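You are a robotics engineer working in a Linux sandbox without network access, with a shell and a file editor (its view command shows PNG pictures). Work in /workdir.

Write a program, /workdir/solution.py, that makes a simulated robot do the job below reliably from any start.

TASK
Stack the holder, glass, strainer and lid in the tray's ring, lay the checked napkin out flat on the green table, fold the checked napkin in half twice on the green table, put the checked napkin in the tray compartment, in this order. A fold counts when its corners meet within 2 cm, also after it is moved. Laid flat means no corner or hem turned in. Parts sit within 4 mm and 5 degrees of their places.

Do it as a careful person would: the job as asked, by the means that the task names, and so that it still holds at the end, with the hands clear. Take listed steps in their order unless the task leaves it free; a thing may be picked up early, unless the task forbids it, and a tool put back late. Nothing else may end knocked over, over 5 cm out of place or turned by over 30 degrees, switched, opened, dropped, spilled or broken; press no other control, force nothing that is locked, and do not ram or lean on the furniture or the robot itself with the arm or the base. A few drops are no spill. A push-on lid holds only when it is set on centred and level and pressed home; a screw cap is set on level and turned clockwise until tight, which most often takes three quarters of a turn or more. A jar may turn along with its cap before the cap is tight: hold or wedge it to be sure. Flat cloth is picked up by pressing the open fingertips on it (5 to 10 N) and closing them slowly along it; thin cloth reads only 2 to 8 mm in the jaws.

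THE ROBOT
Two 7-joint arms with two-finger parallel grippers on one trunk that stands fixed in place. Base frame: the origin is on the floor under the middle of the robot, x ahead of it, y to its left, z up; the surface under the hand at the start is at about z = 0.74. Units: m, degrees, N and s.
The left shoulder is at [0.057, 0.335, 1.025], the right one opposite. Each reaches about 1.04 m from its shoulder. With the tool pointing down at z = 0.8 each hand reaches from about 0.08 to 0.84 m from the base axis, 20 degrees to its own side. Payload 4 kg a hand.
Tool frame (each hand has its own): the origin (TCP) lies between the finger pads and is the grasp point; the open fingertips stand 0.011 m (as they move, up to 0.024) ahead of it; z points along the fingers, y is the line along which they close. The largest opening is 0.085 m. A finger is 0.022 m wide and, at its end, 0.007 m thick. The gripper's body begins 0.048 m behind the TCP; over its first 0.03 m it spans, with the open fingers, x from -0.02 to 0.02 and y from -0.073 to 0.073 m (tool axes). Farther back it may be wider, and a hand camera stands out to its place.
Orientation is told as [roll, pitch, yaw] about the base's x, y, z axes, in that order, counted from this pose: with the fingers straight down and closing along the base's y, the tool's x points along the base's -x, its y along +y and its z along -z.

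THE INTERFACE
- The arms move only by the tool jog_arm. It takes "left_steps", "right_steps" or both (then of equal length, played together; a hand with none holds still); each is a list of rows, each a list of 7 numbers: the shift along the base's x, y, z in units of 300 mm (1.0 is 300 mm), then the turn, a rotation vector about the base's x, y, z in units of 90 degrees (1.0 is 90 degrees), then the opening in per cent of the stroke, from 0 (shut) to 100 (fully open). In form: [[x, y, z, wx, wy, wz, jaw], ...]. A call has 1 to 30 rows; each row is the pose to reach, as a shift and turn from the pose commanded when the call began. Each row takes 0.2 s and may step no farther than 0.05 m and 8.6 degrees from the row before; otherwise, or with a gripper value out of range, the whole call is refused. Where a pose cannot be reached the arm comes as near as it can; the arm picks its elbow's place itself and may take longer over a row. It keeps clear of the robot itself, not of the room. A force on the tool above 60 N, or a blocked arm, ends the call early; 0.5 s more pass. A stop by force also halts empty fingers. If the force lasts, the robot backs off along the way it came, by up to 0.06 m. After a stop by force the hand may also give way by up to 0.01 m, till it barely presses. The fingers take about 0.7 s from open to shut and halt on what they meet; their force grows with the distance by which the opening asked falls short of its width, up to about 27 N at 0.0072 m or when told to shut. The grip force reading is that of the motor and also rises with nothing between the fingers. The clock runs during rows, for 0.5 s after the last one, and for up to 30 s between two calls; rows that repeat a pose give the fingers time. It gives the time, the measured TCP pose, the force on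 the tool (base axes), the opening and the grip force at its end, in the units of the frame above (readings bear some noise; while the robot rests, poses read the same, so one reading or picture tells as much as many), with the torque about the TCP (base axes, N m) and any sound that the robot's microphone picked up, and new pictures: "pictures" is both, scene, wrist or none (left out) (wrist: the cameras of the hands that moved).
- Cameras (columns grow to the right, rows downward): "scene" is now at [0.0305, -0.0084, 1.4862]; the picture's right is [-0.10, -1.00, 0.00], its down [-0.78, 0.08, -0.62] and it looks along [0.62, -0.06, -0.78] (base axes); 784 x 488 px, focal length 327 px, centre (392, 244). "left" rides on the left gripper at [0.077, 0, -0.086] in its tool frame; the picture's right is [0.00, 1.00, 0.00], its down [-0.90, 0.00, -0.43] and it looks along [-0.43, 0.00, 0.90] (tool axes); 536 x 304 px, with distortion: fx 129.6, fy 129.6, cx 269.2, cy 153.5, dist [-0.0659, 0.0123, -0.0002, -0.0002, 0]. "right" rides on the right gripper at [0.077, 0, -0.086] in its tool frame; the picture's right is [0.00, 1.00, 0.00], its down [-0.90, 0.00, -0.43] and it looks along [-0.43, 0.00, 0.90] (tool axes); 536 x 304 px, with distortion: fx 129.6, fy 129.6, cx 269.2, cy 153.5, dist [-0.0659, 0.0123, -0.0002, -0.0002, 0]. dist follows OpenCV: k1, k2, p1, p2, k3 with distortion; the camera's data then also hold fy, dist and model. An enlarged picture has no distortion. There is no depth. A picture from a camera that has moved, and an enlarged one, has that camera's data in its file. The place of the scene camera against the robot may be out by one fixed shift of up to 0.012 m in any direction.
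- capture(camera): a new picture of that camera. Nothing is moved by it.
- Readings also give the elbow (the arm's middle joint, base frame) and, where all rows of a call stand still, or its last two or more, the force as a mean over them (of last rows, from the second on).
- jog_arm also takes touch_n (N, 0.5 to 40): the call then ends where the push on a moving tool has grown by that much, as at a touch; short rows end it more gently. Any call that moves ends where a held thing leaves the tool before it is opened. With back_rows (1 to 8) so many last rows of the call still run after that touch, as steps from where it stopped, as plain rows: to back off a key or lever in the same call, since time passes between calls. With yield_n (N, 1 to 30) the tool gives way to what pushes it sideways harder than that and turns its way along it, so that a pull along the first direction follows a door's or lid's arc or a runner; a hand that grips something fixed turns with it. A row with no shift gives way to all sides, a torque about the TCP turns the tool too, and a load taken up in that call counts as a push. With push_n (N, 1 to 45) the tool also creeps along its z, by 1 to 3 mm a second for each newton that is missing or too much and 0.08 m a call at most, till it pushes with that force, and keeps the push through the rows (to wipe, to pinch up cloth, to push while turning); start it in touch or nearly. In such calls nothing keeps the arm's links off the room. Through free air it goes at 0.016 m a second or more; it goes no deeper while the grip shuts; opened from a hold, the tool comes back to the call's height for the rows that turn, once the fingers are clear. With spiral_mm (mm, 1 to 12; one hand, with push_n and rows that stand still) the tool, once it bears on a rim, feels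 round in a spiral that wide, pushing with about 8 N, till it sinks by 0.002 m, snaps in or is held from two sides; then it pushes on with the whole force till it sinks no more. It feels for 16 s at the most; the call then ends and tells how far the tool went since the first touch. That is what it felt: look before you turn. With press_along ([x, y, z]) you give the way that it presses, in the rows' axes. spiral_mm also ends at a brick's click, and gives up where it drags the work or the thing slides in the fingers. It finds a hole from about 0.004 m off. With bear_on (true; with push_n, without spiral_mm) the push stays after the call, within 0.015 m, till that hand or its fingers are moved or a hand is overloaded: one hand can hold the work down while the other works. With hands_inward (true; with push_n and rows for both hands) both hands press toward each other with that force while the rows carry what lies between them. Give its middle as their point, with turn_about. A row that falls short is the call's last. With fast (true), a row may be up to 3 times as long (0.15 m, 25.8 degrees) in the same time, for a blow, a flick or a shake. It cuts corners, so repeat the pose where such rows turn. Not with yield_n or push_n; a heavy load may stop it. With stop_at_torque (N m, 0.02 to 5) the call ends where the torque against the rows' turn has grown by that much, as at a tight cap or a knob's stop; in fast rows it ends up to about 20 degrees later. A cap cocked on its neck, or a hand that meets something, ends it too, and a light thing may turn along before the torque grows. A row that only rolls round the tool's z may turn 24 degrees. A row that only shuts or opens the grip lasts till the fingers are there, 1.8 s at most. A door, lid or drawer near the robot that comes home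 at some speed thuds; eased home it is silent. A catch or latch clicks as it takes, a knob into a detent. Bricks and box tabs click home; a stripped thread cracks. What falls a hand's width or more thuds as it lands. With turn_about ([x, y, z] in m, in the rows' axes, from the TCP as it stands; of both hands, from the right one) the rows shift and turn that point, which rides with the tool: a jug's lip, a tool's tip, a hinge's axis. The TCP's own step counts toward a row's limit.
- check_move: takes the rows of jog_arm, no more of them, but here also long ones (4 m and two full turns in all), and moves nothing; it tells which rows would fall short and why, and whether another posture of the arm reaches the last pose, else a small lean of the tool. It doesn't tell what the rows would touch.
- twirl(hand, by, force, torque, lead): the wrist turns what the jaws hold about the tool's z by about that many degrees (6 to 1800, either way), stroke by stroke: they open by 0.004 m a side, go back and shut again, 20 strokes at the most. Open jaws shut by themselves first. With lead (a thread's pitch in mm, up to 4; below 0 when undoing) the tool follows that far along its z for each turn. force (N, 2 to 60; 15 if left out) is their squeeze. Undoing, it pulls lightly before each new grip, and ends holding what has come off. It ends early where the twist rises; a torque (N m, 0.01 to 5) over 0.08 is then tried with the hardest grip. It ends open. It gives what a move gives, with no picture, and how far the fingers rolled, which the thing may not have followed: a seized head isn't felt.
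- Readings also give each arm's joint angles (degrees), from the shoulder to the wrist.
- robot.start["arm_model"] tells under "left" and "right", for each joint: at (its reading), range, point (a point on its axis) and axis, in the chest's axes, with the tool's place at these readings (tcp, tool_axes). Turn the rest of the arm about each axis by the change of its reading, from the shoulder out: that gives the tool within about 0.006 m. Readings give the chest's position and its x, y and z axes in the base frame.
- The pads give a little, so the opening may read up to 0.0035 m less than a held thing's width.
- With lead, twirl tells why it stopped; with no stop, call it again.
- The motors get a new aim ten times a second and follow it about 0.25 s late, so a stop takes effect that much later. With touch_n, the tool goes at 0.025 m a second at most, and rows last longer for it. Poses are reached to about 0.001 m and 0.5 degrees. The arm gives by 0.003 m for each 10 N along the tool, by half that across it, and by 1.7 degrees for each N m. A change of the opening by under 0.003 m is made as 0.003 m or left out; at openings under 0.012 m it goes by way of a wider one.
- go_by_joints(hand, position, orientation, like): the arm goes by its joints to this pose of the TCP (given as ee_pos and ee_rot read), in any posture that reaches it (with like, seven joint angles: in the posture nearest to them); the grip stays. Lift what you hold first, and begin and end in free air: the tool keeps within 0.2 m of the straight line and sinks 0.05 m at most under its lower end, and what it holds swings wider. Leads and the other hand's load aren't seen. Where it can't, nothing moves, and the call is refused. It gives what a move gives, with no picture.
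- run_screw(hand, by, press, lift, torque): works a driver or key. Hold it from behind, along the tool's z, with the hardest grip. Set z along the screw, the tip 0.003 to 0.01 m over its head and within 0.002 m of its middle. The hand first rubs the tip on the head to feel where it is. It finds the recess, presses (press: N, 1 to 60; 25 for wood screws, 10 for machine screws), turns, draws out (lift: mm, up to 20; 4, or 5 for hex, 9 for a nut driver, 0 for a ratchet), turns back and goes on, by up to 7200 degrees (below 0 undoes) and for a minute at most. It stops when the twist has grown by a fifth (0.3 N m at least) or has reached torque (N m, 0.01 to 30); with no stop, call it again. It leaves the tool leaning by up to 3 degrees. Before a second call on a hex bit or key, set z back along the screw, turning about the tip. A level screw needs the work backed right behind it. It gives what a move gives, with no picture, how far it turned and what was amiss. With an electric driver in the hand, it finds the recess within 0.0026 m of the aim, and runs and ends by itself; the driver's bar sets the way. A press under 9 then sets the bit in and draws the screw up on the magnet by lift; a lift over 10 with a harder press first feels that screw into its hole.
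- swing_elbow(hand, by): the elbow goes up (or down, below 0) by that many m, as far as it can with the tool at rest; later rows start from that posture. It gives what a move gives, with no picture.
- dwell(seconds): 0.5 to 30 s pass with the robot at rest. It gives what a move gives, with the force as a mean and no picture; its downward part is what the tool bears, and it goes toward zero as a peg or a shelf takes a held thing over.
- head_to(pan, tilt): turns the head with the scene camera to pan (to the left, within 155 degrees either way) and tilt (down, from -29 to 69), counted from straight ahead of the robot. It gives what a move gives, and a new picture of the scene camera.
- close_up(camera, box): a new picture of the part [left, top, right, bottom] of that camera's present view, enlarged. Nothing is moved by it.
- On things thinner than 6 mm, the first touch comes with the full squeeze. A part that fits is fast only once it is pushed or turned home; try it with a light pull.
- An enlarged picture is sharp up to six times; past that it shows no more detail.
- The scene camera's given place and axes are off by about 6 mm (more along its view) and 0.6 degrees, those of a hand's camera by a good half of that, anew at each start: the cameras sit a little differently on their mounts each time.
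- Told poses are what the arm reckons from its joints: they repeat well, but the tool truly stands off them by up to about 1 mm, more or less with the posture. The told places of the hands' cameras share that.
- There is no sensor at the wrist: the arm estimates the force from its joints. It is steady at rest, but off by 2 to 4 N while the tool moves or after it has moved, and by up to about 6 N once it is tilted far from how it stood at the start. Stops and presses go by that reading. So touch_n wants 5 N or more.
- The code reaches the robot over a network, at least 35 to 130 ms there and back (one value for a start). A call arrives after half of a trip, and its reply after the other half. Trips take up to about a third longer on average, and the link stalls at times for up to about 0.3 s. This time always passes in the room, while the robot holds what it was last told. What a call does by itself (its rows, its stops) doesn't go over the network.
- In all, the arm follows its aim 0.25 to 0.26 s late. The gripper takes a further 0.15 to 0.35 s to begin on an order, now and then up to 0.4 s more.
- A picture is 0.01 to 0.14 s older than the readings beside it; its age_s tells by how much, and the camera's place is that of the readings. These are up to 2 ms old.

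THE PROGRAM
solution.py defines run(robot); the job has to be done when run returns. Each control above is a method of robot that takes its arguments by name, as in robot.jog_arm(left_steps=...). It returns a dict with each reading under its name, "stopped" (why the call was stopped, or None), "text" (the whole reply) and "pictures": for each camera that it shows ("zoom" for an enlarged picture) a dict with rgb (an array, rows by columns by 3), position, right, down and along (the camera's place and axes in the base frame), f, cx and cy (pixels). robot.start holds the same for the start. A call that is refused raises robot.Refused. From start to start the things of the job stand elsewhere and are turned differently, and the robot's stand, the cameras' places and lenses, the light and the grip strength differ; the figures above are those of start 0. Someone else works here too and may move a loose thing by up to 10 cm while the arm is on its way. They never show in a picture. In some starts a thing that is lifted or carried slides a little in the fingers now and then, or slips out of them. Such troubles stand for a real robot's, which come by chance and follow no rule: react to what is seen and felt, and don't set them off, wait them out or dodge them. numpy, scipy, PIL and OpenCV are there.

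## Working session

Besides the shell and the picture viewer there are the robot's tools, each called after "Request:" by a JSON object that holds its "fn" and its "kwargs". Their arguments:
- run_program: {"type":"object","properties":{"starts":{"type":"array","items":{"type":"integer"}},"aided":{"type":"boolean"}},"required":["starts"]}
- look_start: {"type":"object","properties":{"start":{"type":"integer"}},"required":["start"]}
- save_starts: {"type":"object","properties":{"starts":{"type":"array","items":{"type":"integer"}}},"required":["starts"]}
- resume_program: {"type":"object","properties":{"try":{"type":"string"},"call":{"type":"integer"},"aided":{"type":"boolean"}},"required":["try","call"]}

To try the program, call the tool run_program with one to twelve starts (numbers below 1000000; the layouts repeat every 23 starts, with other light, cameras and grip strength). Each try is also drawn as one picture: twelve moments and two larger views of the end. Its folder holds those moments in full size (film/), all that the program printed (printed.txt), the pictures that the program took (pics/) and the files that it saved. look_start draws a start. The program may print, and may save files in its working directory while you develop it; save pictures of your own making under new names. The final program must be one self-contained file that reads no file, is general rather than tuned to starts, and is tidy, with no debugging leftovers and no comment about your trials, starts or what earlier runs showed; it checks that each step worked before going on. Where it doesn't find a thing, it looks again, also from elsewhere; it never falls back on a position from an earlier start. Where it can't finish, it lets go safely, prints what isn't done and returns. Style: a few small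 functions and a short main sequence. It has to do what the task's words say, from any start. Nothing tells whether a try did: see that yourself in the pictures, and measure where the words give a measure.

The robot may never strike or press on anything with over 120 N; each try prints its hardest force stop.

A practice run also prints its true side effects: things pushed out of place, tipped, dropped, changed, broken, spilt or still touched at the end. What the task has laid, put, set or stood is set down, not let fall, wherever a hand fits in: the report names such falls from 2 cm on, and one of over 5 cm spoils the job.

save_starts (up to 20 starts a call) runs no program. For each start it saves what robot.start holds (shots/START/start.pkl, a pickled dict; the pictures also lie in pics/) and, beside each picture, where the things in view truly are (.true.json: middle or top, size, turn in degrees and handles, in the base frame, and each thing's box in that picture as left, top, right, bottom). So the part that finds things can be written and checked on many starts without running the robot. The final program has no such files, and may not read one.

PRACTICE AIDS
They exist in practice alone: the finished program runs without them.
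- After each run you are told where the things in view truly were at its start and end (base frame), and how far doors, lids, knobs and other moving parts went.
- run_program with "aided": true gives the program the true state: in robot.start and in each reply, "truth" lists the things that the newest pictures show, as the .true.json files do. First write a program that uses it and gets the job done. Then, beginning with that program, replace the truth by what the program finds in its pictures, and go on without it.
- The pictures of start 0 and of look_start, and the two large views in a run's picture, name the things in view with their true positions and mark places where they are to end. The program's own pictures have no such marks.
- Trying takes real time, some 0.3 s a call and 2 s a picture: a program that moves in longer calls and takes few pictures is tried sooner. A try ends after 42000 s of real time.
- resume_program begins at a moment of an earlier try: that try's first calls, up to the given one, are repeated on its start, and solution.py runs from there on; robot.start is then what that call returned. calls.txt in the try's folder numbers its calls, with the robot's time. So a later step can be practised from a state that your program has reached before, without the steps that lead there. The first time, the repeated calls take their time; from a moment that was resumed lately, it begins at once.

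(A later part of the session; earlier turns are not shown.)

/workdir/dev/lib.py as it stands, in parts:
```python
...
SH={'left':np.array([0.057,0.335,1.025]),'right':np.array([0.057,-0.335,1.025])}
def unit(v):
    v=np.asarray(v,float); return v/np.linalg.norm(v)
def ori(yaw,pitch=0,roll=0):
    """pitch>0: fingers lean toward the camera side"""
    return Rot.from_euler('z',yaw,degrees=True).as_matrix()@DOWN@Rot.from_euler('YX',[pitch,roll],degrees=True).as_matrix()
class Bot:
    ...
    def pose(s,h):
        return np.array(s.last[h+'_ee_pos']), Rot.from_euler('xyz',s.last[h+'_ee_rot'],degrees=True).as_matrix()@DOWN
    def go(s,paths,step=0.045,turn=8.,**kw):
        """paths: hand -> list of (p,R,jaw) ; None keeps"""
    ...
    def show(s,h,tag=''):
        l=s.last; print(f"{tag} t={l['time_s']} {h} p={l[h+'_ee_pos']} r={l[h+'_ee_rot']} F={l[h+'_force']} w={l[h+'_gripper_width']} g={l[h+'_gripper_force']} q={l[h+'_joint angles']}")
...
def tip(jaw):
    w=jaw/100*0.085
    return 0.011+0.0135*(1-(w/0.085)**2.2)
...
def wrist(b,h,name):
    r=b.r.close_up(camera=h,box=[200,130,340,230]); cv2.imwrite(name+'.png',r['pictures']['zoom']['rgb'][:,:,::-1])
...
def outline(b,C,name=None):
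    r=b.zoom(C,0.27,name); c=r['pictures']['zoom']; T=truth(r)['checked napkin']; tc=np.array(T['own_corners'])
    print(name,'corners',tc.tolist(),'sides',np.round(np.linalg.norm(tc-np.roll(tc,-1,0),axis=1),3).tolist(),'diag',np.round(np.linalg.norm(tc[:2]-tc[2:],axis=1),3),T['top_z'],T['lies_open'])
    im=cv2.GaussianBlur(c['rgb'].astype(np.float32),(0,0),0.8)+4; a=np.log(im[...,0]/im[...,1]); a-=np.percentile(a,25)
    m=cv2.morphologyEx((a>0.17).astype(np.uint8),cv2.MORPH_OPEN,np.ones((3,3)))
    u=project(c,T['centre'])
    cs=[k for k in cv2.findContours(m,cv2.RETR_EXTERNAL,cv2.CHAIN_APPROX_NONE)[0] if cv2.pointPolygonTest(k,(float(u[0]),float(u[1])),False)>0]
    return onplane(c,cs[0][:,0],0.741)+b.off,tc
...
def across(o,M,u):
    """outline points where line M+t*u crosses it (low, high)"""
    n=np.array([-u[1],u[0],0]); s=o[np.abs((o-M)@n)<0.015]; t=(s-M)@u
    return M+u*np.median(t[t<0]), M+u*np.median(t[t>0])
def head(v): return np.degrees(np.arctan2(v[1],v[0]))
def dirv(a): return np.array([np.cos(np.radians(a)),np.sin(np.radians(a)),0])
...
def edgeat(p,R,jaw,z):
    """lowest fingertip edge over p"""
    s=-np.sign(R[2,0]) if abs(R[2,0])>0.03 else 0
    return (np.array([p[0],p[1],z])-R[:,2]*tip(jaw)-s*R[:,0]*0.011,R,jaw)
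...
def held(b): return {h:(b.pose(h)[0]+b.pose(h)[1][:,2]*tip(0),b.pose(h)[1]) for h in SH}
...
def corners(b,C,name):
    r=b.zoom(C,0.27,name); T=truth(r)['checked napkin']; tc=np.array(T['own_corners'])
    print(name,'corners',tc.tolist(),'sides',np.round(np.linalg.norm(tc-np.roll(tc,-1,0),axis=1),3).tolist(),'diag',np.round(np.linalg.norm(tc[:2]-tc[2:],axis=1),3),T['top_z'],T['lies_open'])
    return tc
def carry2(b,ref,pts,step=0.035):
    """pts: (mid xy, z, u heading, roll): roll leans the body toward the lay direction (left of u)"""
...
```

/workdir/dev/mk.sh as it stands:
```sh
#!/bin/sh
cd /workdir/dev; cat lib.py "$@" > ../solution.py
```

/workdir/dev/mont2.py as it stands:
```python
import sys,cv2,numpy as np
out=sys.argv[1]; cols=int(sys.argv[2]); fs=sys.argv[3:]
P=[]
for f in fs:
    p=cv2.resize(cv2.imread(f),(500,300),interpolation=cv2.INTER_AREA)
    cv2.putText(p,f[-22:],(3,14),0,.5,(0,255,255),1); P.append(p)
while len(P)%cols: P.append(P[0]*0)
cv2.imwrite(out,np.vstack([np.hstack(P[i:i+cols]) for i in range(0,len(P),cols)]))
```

View /workdir/runs/022_start3/m.png

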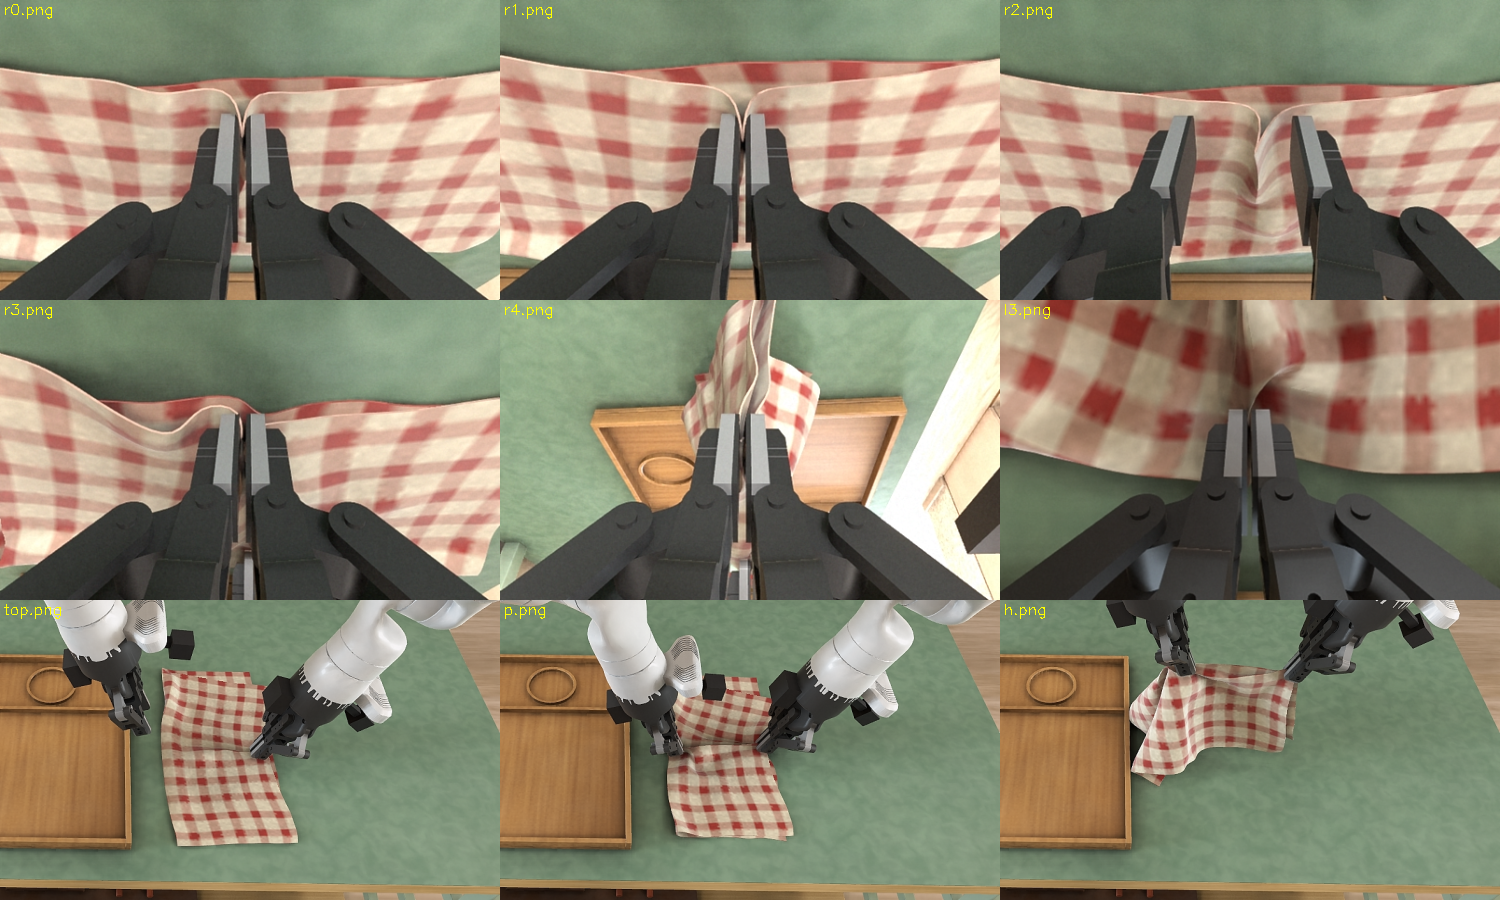

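```bash
cd /workdir
cat > dev/e19.py <<'E'
def run(robot):
    b=Bot(robot); t0=time.time(); b.off=np.array([0.0139,0.0026,0])
    C=np.array([0.56,-0.2,0.74])
    o,c=outline(b,C,'f1')
    mn=(c[0]+c[3])/2; mf=(c[1]+c[2])/2; n=unit((mf-mn)*[1,1,0]); a=head(n); u=dirv(a-90)
    L,R=across(o,(mn+mf)/2-u*0.07,u); print(L,R)
    RL=ori(-270+a,20); RR=ori(-270+a,-10); j0=74
    b.go({'left':[([0.55,-0.03,0.86],RL,j0)],'right':[([0.57,-0.24,0.85],RR,j0)]})
    jobs={'left':(L+u*0.008,RL),'right':(R-u*0.013,RR)}
    def tq(): print('   torque',[b.last[h+'_wrist_torque'] for h in SH])
    b.go({h:[edgeat(p,R,j0,0.775),edgeat(p,R,j0,0.744)] for h,(p,R) in jobs.items()}); tq()
    for k,js in enumerate(([74,74,74,66,58,50,50],[50,42,34,26,26],[26,18,0])):
        r=b.go({h:[(b.pose(h)[0]+R[:,2]*(tip(js[0])-tip(j))+R[:,0]*[1,1,0]*0.001*(i%2)*(j>0),None,j) for i,j in enumerate(js[1:],1)] for h,(p,R) in jobs.items()},push_n=9,press_along=[0,0,-1])
        for h in jobs: b.show(h,'stage')
        tq(); c=corners(b,C,'s%d'%k); wrist(b,'left','l%d'%k); wrist(b,'right','r%d'%k)
    print(r['text'])
    ref=held(b)
    print('right',(c-ref['right'][0])@n)
    M=(ref['left'][0]+ref['right'][0])/2; a0=head(u)
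    carry2(b,ref,[(M,0.03,a0,0),(M,0.175,a0,0)])
    c=corners(b,C,'h'); b.show('left'); b.show('right'); wrist(b,'right','r3')
    print('real',time.time()-t0,b.tm)
E
dev/mk.sh e19.py
```

```text
(no output)
```

Request:
{"fn": "resume_program", "kwargs": {"try": "016_start3", "call": 29, "aided": true}}

```text
start 3: the program ran to its end; ended at 57 s after 19 calls; force stops 0; side effects: tea napkin is still touched; picture: runs/023_start3/film.png
truly, at the start (base frame, m): glass holder middle [0.725, 0.345, 0.781], turned -28.0 degrees; tea glass middle [0.616, 0.324, 0.795], turned -86.0 degrees; tea strainer middle [0.533, 0.319, 0.783], turned -86.0 degrees; strainer lid middle [0.447, 0.345, 0.766], turned 120.0 degrees; checked napkin middle [0.639, -0.208, 0.752], its own corners [[0.576, -0.089, 0.74], [0.441, -0.213, 0.741], [0.714, -0.323, 0.741], [0.837, -0.195, 0.741]], 56% lying open; green table top [0.715, 0.01, 0.74], turned -90.0 degrees; tray compartment top [0.528, 0.095, 0.746], turned -90.0 degrees; narrow board middle [0.588, 0.322, 0.746], turned -86.0 degrees; tea tray middle [0.58, 0.095, 0.75], turned -90.0 degrees
truly, at the end (base frame, m): glass holder middle [0.725, 0.345, 0.781], turned -28.0 degrees; tea glass middle [0.616, 0.324, 0.795], turned -86.0 degrees; tea strainer middle [0.533, 0.319, 0.783], turned -86.0 degrees; strainer lid middle [0.447, 0.345, 0.766], turned 120.0 degrees; checked napkin middle [0.571, -0.145, 0.846], its own corners [[0.57, -0.209, 0.77], [0.585, -0.233, 0.789], [0.577, -0.214, 0.763], [0.571, -0.206, 0.765]], 7% lying open; green table top [0.715, 0.01, 0.74], turned -90.0 degrees; tray compartment top [0.528, 0.095, 0.746], turned -90.0 degrees; tea tray middle [0.58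, 0.095, 0.75], turned -90.0 degrees; narrow board middle [0.588, 0.322, 0.746], turned -86.0 degrees
1.2, 20.6, 89.8] F=[1.1, -2.3, 8.8] w=0.0212 g=2.1 q=[13.1, 62.5, -37.1, 72.7, 23.4, 40.7, 44.4]
stage t=53.2 right p=[0.5705, -0.2063, 0.7674] r=[0.0, -9.8, 90.0] F=[-2.9, -0.4, 9.6] w=0.0224 g=1.8 q=[7.6, 47.4, -0.3, 91.7, -14.8, 40.5, -86.5]
   torque [[0.4, -0.13, -0.05], [0.08, 0.1, 0.15]]
s1 corners [[0.43, -0.217, 0.741], [0.703, -0.226, 0.741], [0.715, -0.214, 0.742], [0.438, -0.219, 0.741]] sides [0.273, 0.017, 0.277, 0.008] diag [0.285 0.265] 0.766 0.45
stage t=55.3 left p=[0.571, -0.0819, 0.7674] r=[-0.7, 20.5, 89.5] F=[0.4, -3.1, 9.5] w=0.0028 g=18.8 q=[13.1, 62.7, -37.4, 72.3, 23.2, 41.4, 44.9]
stage t=55.3 right p=[0.5726, -0.2055, 0.7682] r=[-0.7, -10.2, 90.1] F=[0.0, 1.1, 8.1] w=0.0032 g=16.2 q=[7.2, 47.3, -0.6, 92.0, -15.1, 39.7, -86.0]
   torque [[0.44, 0.13, -0.07], [0.19, -0.03, 0.09]]
s2 corners [[0.435, -0.217, 0.741], [0.692, -0.233, 0.741], [0.714, -0.215, 0.741], [0.437, -0.214, 0.741]] sides [0.257, 0.028, 0.277, 0.004] diag [0.279 0.256] 0.764 0.44
time_s: 55.3
left_ee_pos: [0.571, -0.0819, 0.7674]
left_ee_rot: [-0.7, 20.5, 89.5]
left_force: [0.4, -3.1, 9.5]
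left_wrist_torque: [0.44, 0.13, -0.07]
left_gripper_width: 0.0028
left_gripper_force: 18.8
left_joint angles: [13.1, 62.7, -37.4, 72.3, 23.2, 41.4, 44.9]
left_elbow: [0.4239, 0.2521, 1.2209]
right_ee_pos: [0.5726, -0.2055, 0.7682]
right_ee_rot: [-0.7, -10.2, 90.1]
right_force: [0.0, 1.1, 8.1]
right_wrist_torque: [0.19, -0.03, 0.09]
right_gripper_width: 0.0032
right_gripper_force: 16.2
right_joint angles: [7.2, 47.3, -0.6, 92.0, -15.1, 39.7, -86.0]
right_elbow: [0.3671, -0.2969, 1.31]
left joints allow a turn about the tool's z of: [150.0, -270.0]
right joints allow a turn about the tool's z of: [120.0, -320.0]
chest position: [-0.0004, 0.0002, 1.025]
chest axes: [[1.0, 0.0, 0.0003], [0.0, 1.0, -0.0001], [-0.0003, 0.0001, 1.0]]
head pan, tilt: [0.9, 50.8]
right [-0.13789174  0.11910826  0.14110826 -0.13589174]
h corners [[0.56, -0.208, 0.77], [0.586, -0.232, 0.789], [0.574, -0.214, 0.763], [0.56, -0.206, 0.765]] sides [0.04, 0.034, 0.016, 0.005] diag [0.017 0.044] 0.928 0.07
 t=57.2 left p=[0.5704, -0.0799, 0.9327] r=[-0.1, 20.1, 89.2] F=[0.4, -3.7, 1.8] w=0.0028 g=18.9 q=[12.7, 51.2, -41.8, 62.6, 17.7, 62.0, 45.9]
 t=57.2 right p=[0.5684, -0.2061, 0.9332] r=[-0.2, -10.3, 89.1] F=[-1.5, 1.9, -0.4] w=0.0032 g=15.7 q=[9.3, 33.0, 2.9, 83.5, -13.2, 62.6, -91.8]
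real 178.36164927482605 [(12, 3.9, 13.2), (3, 1.1, 7.1), (6, 2.4, 32.7), (4, 1.6, 21.5), (2, 2.1, 38.9), (6, 1.9, 36.3)]
```

```bash
cd /workdir/runs/023_start3; head -12 printed.txt; python3 ../../dev/mont2.py m.png 3 r0.png r1.png r2.png l0.png l1.png l2.png r3.png s2.png h.png
```

```text
f1 corners [[0.407, -0.216, 0.741], [0.722, -0.223, 0.741], [0.733, -0.213, 0.742], [0.416, -0.22, 0.741]] sides [0.315, 0.015, 0.317, 0.01] diag [0.326 0.306] 0.759 0.52
[ 0.5695     -0.06941638  0.74125   ] [ 0.5695     -0.22608062  0.74125   ]
   torque [[0.33, 0.01, -0.08], [0.38, 0.06, -0.09]]
stage t=51.6 left p=[0.5723, -0.0824, 0.7657] r=[-0.9, 20.6, 90.0] F=[1.6, -2.5, 10.0] w=0.0412 g=1.7 q=[13.2, 62.7, -37.1, 72.5, 23.3, 40.7, 44.3]
stage t=51.6 right p=[0.5705, -0.2058, 0.7655] r=[0.1, -9.8, 90.0] F=[-0.8, -0.6, 10.2] w=0.0416 g=1.8 q=[7.6, 47.7, -0.3, 91.5, -14.8, 40.5, -86.5]
   torque [[0.42, -0.1, -0.12], [-0.06, 0.48, 0.23]]
s0 corners [[0.421, -0.218, 0.741], [0.713, -0.224, 0.741], [0.724, -0.214, 0.742], [0.429, -0.221, 0.741]] sides [0.292, 0.015, 0.295, 0.009] diag [0.303 0.284] 0.76 0.48
stage t=53.2 left p=[0.5728, -0.0816, 0.7673] r=[-1.2, 20.6, 89.8] F=[1.1, -2.3, 8.8] w=0.0212 g=2.1 q=[13.1, 62.5, -37.1, 72.7, 23.4, 40.7, 44.4]
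stage t=53.2 right p=[0.5705, -0.2063, 0.7674] r=[0.0, -9.8, 90.0] F=[-2.9, -0.4, 9.6] w=0.0224 g=1.8 q=[7.6, 47.4, -0.3, 91.7, -14.8, 40.5, -86.5]
   torque [[0.4, -0.13, -0.05], [0.08, 0.1, 0.15]]
s1 corners [[0.43, -0.217, 0.741], [0.703, -0.226, 0.741], [0.715, -0.214, 0.742], [0.438, -0.219, 0.741]] sides [0.273, 0.017, 0.277, 0.008] diag [0.285 0.265] 0.766 0.45
stage t=55.3 left p=[0.571, -0.0819, 0.7674] r=[-0.7, 20.5, 89.5] F=[0.4, -3.1, 9.5] w=0.0028 g=18.8 q=[13.1, 62.7, -37.4, 72.3, 23.2, 41.4, 44.9]
```

View /workdir/runs/023_start3/m.png

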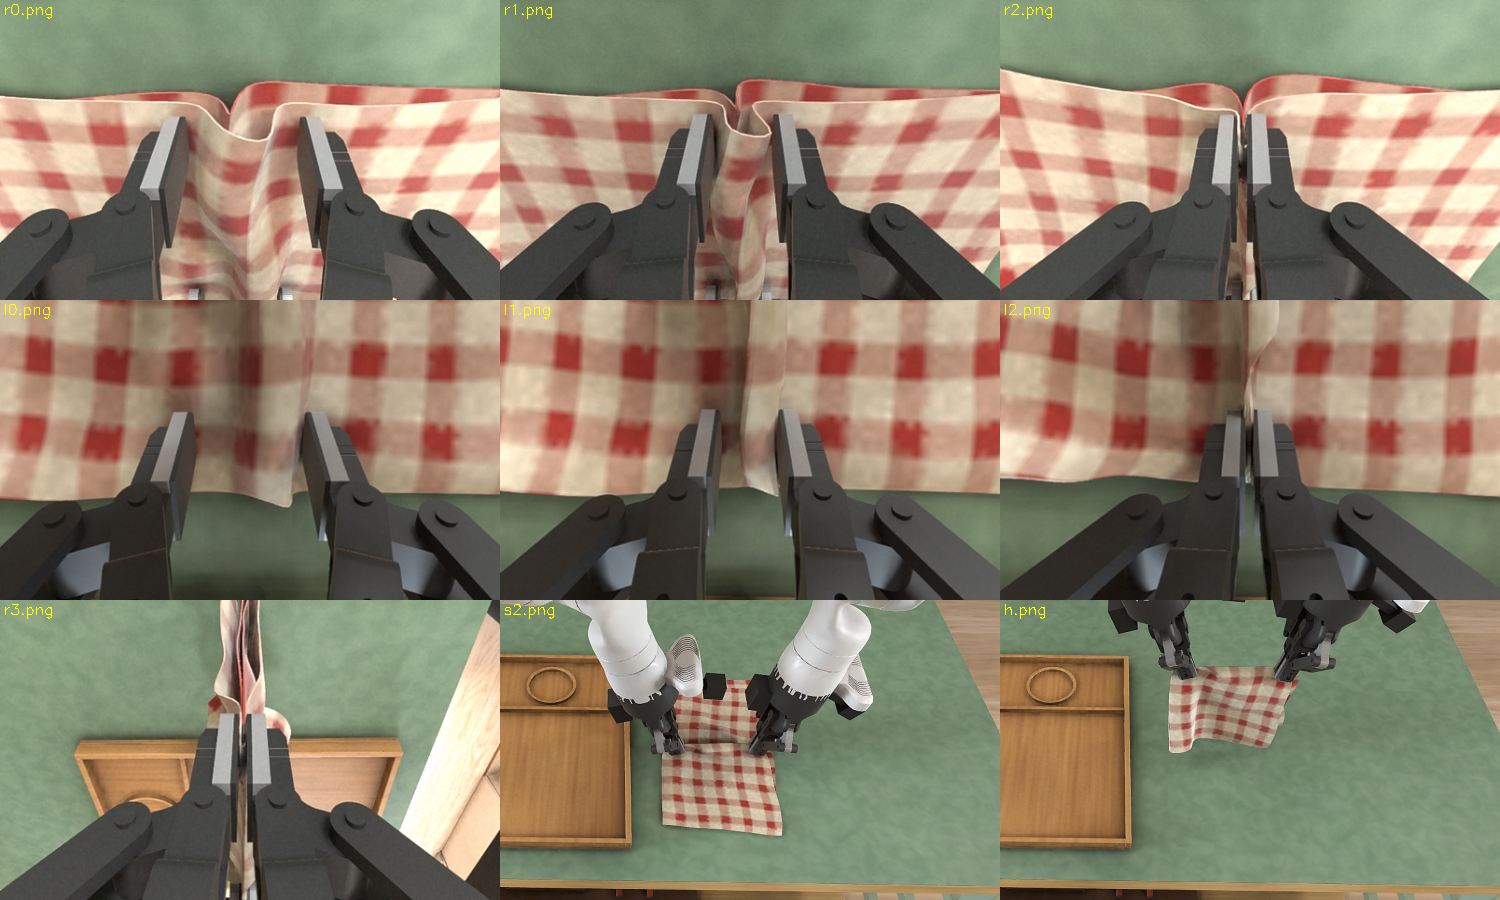

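```bash
cd /workdir
python3 - <<'E'
import pickle,json,glob,cv2,numpy as np
T=[]
for s in range(23):
    st=pickle.load(open(f'shots/{s}/start.pkl','rb')); c=st['pictures']['scene']
    f=[x for x in glob.glob(f'shots/{s}/pics/*scene*.true.json')][0]; t={k['name']:k for k in json.load(open(f))} if isinstance(json.load(open(f)),list) else None
    if t is None: print(json.load(open(f)).keys()); break
    n=t['checked napkin']; C=np.array(n['centre'])
    g=np.mgrid[0.21:-0.21:280j,0.21:-0.21:280j].transpose(1,2,0); P=np.dstack([g+C[:2],np.full((280,280),0.745)])
    d=P-c['position']; z=d@c['along']; u=c['cx']+c['f']*(d@c['right'])/z; v=c['cy']+c['f']*(d@c['down'])/z
    im=cv2.remap(c['rgb'][:,:,::-1].copy(),u.astype('f4'),v.astype('f4'),cv2.INTER_CUBIC)
    for k,p in enumerate(n['own_corners']): cv2.putText(im,str(k),(int((0.21-(p[1]-C[1]))/0.0015),int((0.21-(p[0]-C[0]))/0.0015)),0,0.4,(255,0,0),1)
    cv2.putText(im,str(s),(3,15),0,0.5,(0,255,255),1); T.append(im)
    cc=np.array(n['own_corners']); tr=t['tea tray']['centre']
    print(s,np.round(np.linalg.norm(cc-np.roll(cc,-1,0),axis=1),3),cc[:,2],'xe',round(tr[0]-.205,3),'ty',tr[1],np.round(cc[:2,:2]-[tr[0]-.205,tr[1]],2).tolist(),n['top_z'])
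T.append(T[0]*0)
cv2.imwrite('/tmp/naps.png',np.vstack([np.hstack(T[i*6:i*6+6]) for i in range(4)]))
E
```

```text
dict_keys(['time_s', 'things'])Traceback (most recent call last):
  File "<stdin>", line 15, in <module>
IndexError: list index out of range
```

View /tmp/naps.png

```text
The path /tmp/naps.png does not exist. Please provide a valid path.
```

```bash
cd /workdir; cat > dev/shots.py <<'E'
import pickle,json,glob
def load(s):
    st=pickle.load(open(f'/workdir/shots/{s}/start.pkl','rb'))
    f=glob.glob(f'/workdir/shots/{s}/pics/*scene*.true.json')[0]
    return st,{k['name']:k for k in json.load(open(f))['things']}
E
cd dev; python3 - <<'E'
import cv2,numpy as np
from shots import load
T=[]
for s in range(23):
    st,t=load(s); c=st['pictures']['scene']
    n=t['checked napkin']; C=np.array(n['centre'])
    g=np.mgrid[0.21:-0.21:280j,0.21:-0.21:280j].transpose(1,2,0); P=np.dstack([g+C[:2],np.full((280,280),0.745)])
    d=P-c['position']; z=d@c['along']; u=c['cx']+c['f']*(d@c['right'])/z; v=c['cy']+c['f']*(d@c['down'])/z
    im=cv2.remap(c['rgb'][:,:,::-1].copy(),u.astype('f4'),v.astype('f4'),cv2.INTER_CUBIC)
    for k,p in enumerate(n['own_corners']): cv2.putText(im,str(k),(int((0.21-(p[1]-C[1]))/0.0015),int((0.21-(p[0]-C[0]))/0.0015)),0,0.4,(255,0,0),1)
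    cv2.putText(im,str(s),(3,15),0,0.5,(0,255,255),1); T.append(im)
    cc=np.array(n['own_corners']); tr=t['tea tray']['centre']
    print(s,np.round(np.linalg.norm(cc-np.roll(cc,-1,0),axis=1),3),cc[:,2],'xe',round(tr[0]-.205,3),'ty',tr[1],np.round(cc[:2,:2]-[tr[0]-.205,tr[1]],2).tolist(),n['top_z'])
T.append(T[0]*0)
cv2.imwrite('/tmp/naps.png',np.vstack([np.hstack(T[i*6:i*6+6]) for i in range(4)]))
E
```

```text
0 [0.204 0.293 0.176 0.292] [0.741 0.741 0.741 0.741] xe 0.375 ty -0.005 [[0.21, -0.17], [0.06, -0.31]] 0.779
1 [0.204 0.294 0.178 0.291] [0.741 0.741 0.741 0.741] xe 0.325 ty 0.195 [[0.16, -0.16], [0.04, -0.33]] 0.779
2 [0.179 0.294 0.178 0.284] [0.741 0.741 0.741 0.741] xe 0.425 ty 0.045 [[0.14, -0.22], [0.01, -0.34]] 0.779
3 [0.183 0.294 0.178 0.282] [0.74  0.741 0.741 0.741] xe 0.375 ty 0.095 [[0.2, -0.18], [0.07, -0.31]] 0.779
4 [0.204 0.294 0.178 0.294] [0.741 0.741 0.741 0.741] xe 0.425 ty 0.045 [[0.12, -0.15], [0.0, -0.32]] 0.779
5 [0.203 0.292 0.177 0.292] [0.741 0.741 0.741 0.741] xe 0.375 ty 0.145 [[0.19, -0.2], [0.06, -0.35]] 0.779Traceback (most recent call last):
  File "<stdin>", line 12, in <module>
KeyError: 'tea tray'
```

View /tmp/naps.png

```text
The path /tmp/naps.png does not exist. Please provide a valid path.
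```

```bash
cd /workdir/dev; python3 - <<'E'
import cv2,numpy as np
from shots import load
T=[]
for s in range(23):
    st,t=load(s); c=st['pictures']['scene']
    n=t['checked napkin']; C=np.array(n['centre'])
    g=np.mgrid[0.21:-0.21:280j,0.21:-0.21:280j].transpose(1,2,0); P=np.dstack([g+C[:2],np.full((280,280),0.745)])
    d=P-c['position']; z=d@c['along']; u=c['cx']+c['f']*(d@c['right'])/z; v=c['cy']+c['f']*(d@c['down'])/z
    im=cv2.remap(c['rgb'][:,:,::-1].copy(),u.astype('f4'),v.astype('f4'),cv2.INTER_CUBIC)
    for k,p in enumerate(n['own_corners']): cv2.putText(im,str(k),(int((0.21-(p[1]-C[1]))/0.0015),int((0.21-(p[0]-C[0]))/0.0015)),0,0.4,(255,0,0),1)
    cv2.putText(im,str(s),(3,15),0,0.5,(0,255,255),1); T.append(im)
    cc=np.array(n['own_corners']); g=t['green table']['top']; xe=g[0]-.34; ty=g[1]+.085
    print(s,np.round(np.linalg.norm(cc-np.roll(cc,-1,0),axis=1),3),'xe',round(xe,3),'ty',round(ty,3),np.round(cc[:,:2]-[xe,ty],2).tolist(),n['top_z'])
T.append(T[0]*0)
cv2.imwrite('/tmp/naps.png',np.vstack([np.hstack(T[i*6:i*6+6]) for i in range(4)]))
E
```

```text
0 [0.204 0.293 0.176 0.292] xe 0.375 ty -0.005 [[0.21, -0.17], [0.06, -0.31], [0.32, -0.44], [0.46, -0.33]] 0.779
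1 [0.204 0.294 0.178 0.291] xe 0.325 ty 0.195 [[0.16, -0.16], [0.04, -0.33], [0.32, -0.41], [0.43, -0.27]] 0.779
2 [0.179 0.294 0.178 0.284] xe 0.425 ty 0.045 [[0.14, -0.22], [0.01, -0.34], [0.28, -0.45], [0.41, -0.32]] 0.779
3 [0.183 0.294 0.178 0.282] xe 0.375 ty 0.095 [[0.2, -0.18], [0.07, -0.31], [0.34, -0.42], [0.46, -0.29]] 0.779
4 [0.204 0.294 0.178 0.294] xe 0.425 ty 0.045 [[0.12, -0.15], [0.0, -0.32], [0.29, -0.39], [0.39, -0.25]] 0.779
5 [0.203 0.292 0.177 0.292] xe 0.375 ty 0.145 [[0.19, -0.2], [0.06, -0.35], [0.33, -0.45], [0.45, -0.32]] 0.779
6 [0.204 0.294 0.178 0.291] xe 0.425 ty 0.095 [[0.14, -0.16], [0.02, -0.33], [0.3, -0.41], [0.41, -0.27]] 0.779
7 [0.204 0.294 0.176 0.293] xe 0.375 ty 0.195 [[0.14, -0.18], [0.01, -0.33], [0.29, -0.43], [0.4, -0.3]] 0.779
8 [0.18  0.295 0.176 0.284] xe 0.375 ty 0.195 [[0.18, -0.18], [0.07, -0.32], [0.36, -0.39], [0.46, -0.24]] 0.779
9 [0.179 0.296 0.177 0.284] xe 0.375 ty 0.095 [[0.22, -0.21], [0.09, -0.34], [0.38, -0.43], [0.49, -0.3]] 0.779
10 [0.182 0.293 0.177 0.283] xe 0.425 ty 0.095 [[0.18, -0.21], [0.11, -0.38], [0.4, -0.36], [0.46, -0.2]] 0.779
11 [0.182 0.293 0.176 0.285] xe 0.425 ty 0.045 [[0.17, -0.26], [0.11, -0.43], [0.4, -0.4], [0.45, -0.24]] 0.779
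12 [0.182 0.293 0.177 0.286] xe 0.425 ty 0.095 [[0.14, -0.28], [0.08, -0.45], [0.37, -0.42], [0.42, -0.25]] 0.779
13 [0.182 0.292 0.178 0.284] xe 0.425 ty 0.195 [[0.2, -0.22], [0.05, -0.33], [0.31, -0.48], [0.45, -0.36]] 0.779
14 [0.179 0.294 0.177 0.286] xe 0.425 ty 0.045 [[0.16, -0.24], [0.07, -0.39], [0.36, -0.43], [0.45, -0.27]] 0.779
15 [0.181 0.293 0.177 0.283] xe 0.375 ty 0.045 [[0.16, -0.26], [0.03, -0.39], [0.31, -0.48], [0.42, -0.35]] 0.779
16 [0.18  0.294 0.176 0.284] xe 0.375 ty 0.195 [[0.17, -0.24], [0.06, -0.38], [0.35, -0.44], [0.44, -0.29]] 0.779
17 [0.184 0.293 0.176 0.287] xe 0.425 ty 0.045 [[0.14, -0.24], [0.1, -0.42], [0.38, -0.37], [0.42, -0.2]] 0.779
18 [0.182 0.292 0.177 0.283] xe 0.375 ty 0.045 [[0.2, -0.19], [0.06, -0.3], [0.32, -0.43], [0.46, -0.31]] 0.779
19 [0.182 0.293 0.178 0.284] xe 0.325 ty 0.095 [[0.1, -0.15], [0.0, -0.3], [0.29, -0.35], [0.38, -0.2]] 0.779
20 [0.182 0.294 0.178 0.284] xe 0.375 ty 0.045 [[0.14, -0.26], [0.06, -0.43], [0.35, -0.43], [0.42, -0.26]] 0.779
21 [0.182 0.293 0.176 0.283] xe 0.375 ty 0.095 [[0.16, -0.17], [0.03, -0.3], [0.31, -0.4], [0.43, -0.27]] 0.779
22 [0.182 0.294 0.176 0.285] xe 0.375 ty 0.045 [[0.14, -0.23], [0.03, -0.38], [0.32, -0.44], [0.41, -0.29]] 0.779
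```

View /tmp/naps.png

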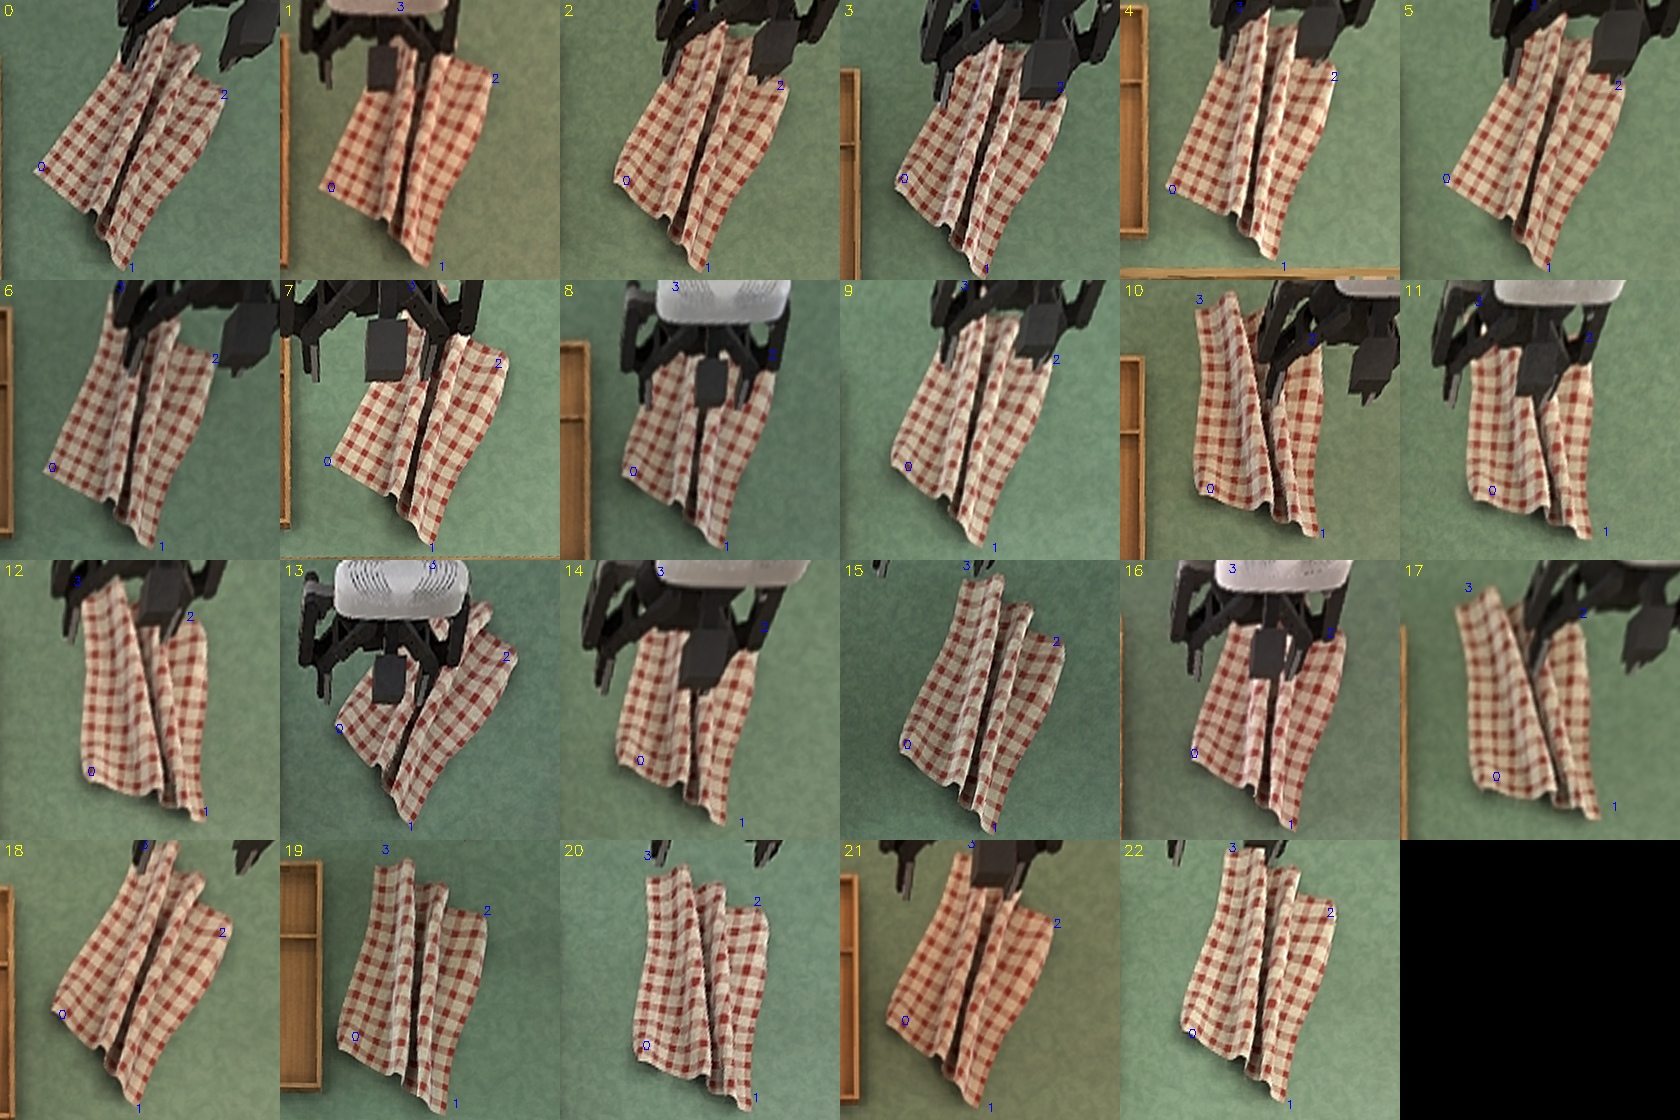

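```bash
cd /workdir/runs; cat 006_start3/printed.txt; ls 006_start3 006_start3/pics 005_start3/pics 006_start5; cat 006_start5/printed.txt; cat 006_start3/calls.txt
```

```text
[[ 0.415 -0.063  0.74 ]
 [ 0.415 -0.363  0.74 ]
 [ 0.715 -0.363  0.74 ]
 [ 0.715 -0.063  0.74 ]]
pressed t=10.2 left p=[0.5796, -0.11, 0.7653] r=[0.1, 1.2, 139.8] F=[0.0, -1.0, 3.5] w=0.0 g=35.0 q=[41.9, 66.0, 5.2, 46.7, -5.3, 66.3, 2.5]
pressed t=10.2 right p=[0.475, -0.2067, 0.7654] r=[0.2, 0.4, -162.8] F=[-1.2, -1.9, 7.5] w=0.0 g=35.3 q=[15.0, 40.4, -2.2, 109.2, 3.2, 30.1, -2.2]
dragged t=12.8 left p=[0.4342, -0.0846, 0.7653] r=[0.2, 1.4, 139.8] F=[1.7, -2.4, 4.2] w=0.0 g=35.2 q=[50.3, 50.4, 4.4, 83.6, -4.9, 44.8, -3.8]
dragged t=12.8 right p=[0.4373, -0.34, 0.7653] r=[0.0, 0.6, -162.5] F=[1.0, 4.0, 6.3] w=0.0 g=35.1 q=[-5.2, 36.6, -4.6, 120.1, 6.6, 22.9, 12.9]
a corners [[0.412, -0.036, 0.741], [0.403, -0.35, 0.741], [0.715, -0.349, 0.741], [0.72, -0.041, 0.741]] sides [0.314, 0.312, 0.308, 0.308] {'centre': [0.564, -0.197, 0.741], 'top_z': 0.752, 'lies_open': 0.96}
pressed t=17.5 left p=[0.6951, -0.0574, 0.7675] r=[0.3, 14.2, 148.0] F=[0.1, -0.4, 3.3] w=0.0 g=35.0 q=[32.7, 65.5, 4.6, 49.4, -6.0, 51.2, 4.0]
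pressed t=17.5 right p=[0.6964, -0.3284, 0.7654] r=[0.0, 0.3, -179.6] F=[-2.6, -0.7, 6.1] w=0.0 g=35.6 q=[-0.1, 60.0, -0.3, 60.7, 0.3, 59.0, 0.2]
dragged t=18.4 left p=[0.6909, -0.0791, 0.7673] r=[0.2, 14.2, 148.0] F=[0.7, 1.7, 6.3] w=0.0 g=35.4 q=[34.6, 66.8, 5.1, 46.3, -5.8, 52.9, 1.9]
dragged t=18.4 right p=[0.6969, -0.3401, 0.7655] r=[-0.2, 0.5, -179.6] F=[-0.6, 1.8, 4.6] w=0.0 g=35.2 q=[-1.4, 60.0, -0.5, 60.7, 0.3, 58.9, 1.4]
b corners [[0.417, -0.037, 0.741], [0.401, -0.35, 0.741], [0.713, -0.36, 0.741], [0.72, -0.048, 0.741]] sides [0.313, 0.312, 0.312, 0.303] {'centre': [0.564, -0.202, 0.741], 'top_z': 0.753, 'lies_open': 0.96}
real 154.0266990661621 [(22, 5.0, 19.3), (5, 1.5, 7.2), (9, 2.4, 12.1), (4, 1.3, 16.5), (10, 2.6, 31.1), (2, 1.1, 11.0), (8, 2.2, 10.5), (4, 1.4, 12.9), (2, 0.9, 9.4), (2, 1.0, 8.7), (9, 3.1, 12.3)]
005_start3/pics:
000_left.json
000_left.png
000_right.json
000_right.png
000_scene.json
000_scene.png
005_zoom.json
005_zoom.png
008_zoom.json
008_zoom.png
009_zoom.json
009_zoom.png
011_zoom.json
011_zoom.png
013_zoom.json
013_zoom.png
018_zoom.json
018_zoom.png

006_start3:
a.png
b.png
calls.txt
film
film.png
pics
printed.txt
solution.py

006_start3/pics:
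000_left.json
000_left.png
000_right.json
000_right.png
000_scene.json
000_scene.png
009_zoom.json
009_zoom.png
016_zoom.json
016_zoom.png

006_start5:
a.png
a0.png
b.png
calls.txt
film
film.png
pics
printed.txt
solution.py
[[ 0.415 -0.013  0.74 ]
 [ 0.415 -0.313  0.74 ]
 [ 0.715 -0.313  0.74 ]
 [ 0.715 -0.013  0.74 ]]
pressed t=9.7 right p=[0.4632, -0.1956, 0.7649] r=[0.1, -0.1, -161.0] F=[-0.1, -1.6, 6.6] w=0.0 g=20.0 q=[17.3, 40.0, -1.5, 110.3, 2.1, 29.9, -1.2]
dragged t=11.7 right p=[0.4355, -0.2919, 0.765] r=[0.0, 0.1, -160.9] F=[0.7, 2.3, 5.5] w=0.0 g=20.7 q=[3.4, 36.7, -3.0, 119.7, 4.5, 23.6, 9.2]
a0 corners [[0.565, -0.043, 0.741], [0.406, -0.303, 0.741], [0.708, -0.319, 0.741], [0.819, -0.181, 0.741]] sides [0.305, 0.302, 0.177, 0.289] {'centre': [0.615, -0.224, 0.745], 'top_z': 0.774, 'lies_open': 0.77}
pressed t=16.4 left p=[0.5727, -0.0694, 0.7652] r=[0.1, 0.1, 142.0] F=[0.1, 0.6, 5.2] w=0.0 g=20.2 q=[42.2, 62.1, 11.1, 56.3, -11.2, 62.4, 6.2]
dragged t=19.0 left p=[0.4365, -0.0336, 0.765] r=[0.2, 0.4, 142.1] F=[3.7, -1.1, 5.1] w=0.0 g=19.9 q=[49.7, 47.7, 9.7, 90.6, -11.0, 42.2, 3.0]
a corners [[0.421, -0.008, 0.741], [0.397, -0.321, 0.741], [0.707, -0.338, 0.741], [0.72, -0.028, 0.741]] sides [0.314, 0.31, 0.31, 0.3] {'centre': [0.563, -0.178, 0.741], 'top_z': 0.758, 'lies_open': 0.95}
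pressed t=23.8 left p=[0.6953, -0.0437, 0.767] r=[-0.1, 11.6, 149.1] F=[-0.4, 0.8, 4.8] w=0.0 g=20.1 q=[34.5, 66.5, 12.2, 47.0, -13.4, 55.9, 6.6]
pressed t=23.8 right p=[0.6883, -0.3169, 0.765] r=[0.0, 0.0, -178.1] F=[-0.1, -1.6, 5.4] w=0.0 g=21.0 q=[1.6, 59.3, 1.1, 62.5, -1.2, 58.3, 1.5]
dragged t=24.8 left p=[0.6904, -0.0308, 0.7667] r=[0.0, 11.7, 149.1] F=[0.4, -1.1, 2.9] w=0.0 g=20.2 q=[33.9, 64.7, 11.7, 51.3, -13.4, 53.4, 8.0]
dragged t=24.8 right p=[0.6966, -0.2936, 0.7651] r=[0.1, 0.1, -178.2] F=[-0.9, -2.8, 6.8] w=0.0 g=20.2 q=[3.8, 60.4, 1.4, 59.9, -1.3, 59.7, -0.7]
b corners [[0.42, -0.008, 0.741], [0.402, -0.324, 0.741], [0.718, -0.32, 0.741], [0.715, -0.014, 0.741]] sides [0.317, 0.316, 0.306, 0.295] {'centre': [0.565, -0.171, 0.741], 'top_z': 0.754, 'lies_open': 0.94}
real 184.79857635498047 [(22, 5.0, 17.7), (5, 1.6, 5.6), (6, 1.7, 8.3), (4, 1.4, 17.4), (7, 2.0, 20.9), (2, 1.0, 8.2), (8, 2.4, 9.9), (4, 1.3, 11.0), (10, 2.6, 22.4), (2, 1.0, 7.0), (8, 2.4, 9.6), (4, 1.4, 11.9), (2, 1.0, 9.2), (2, 1.1, 10.3), (10, 3.3, 10.9)]
1 5.0 s jog_arm
2 6.5 s jog_arm
3 8.9 s jog_arm
4 10.2 s jog_arm
5 12.8 s jog_arm
6 13.9 s jog_arm
7 13.9 s close_up
8 16.1 s jog_arm
9 17.5 s jog_arm
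10 18.4 s jog_arm
11 19.4 s jog_arm
12 22.5 s jog_arm
13 22.5 s close_up
```

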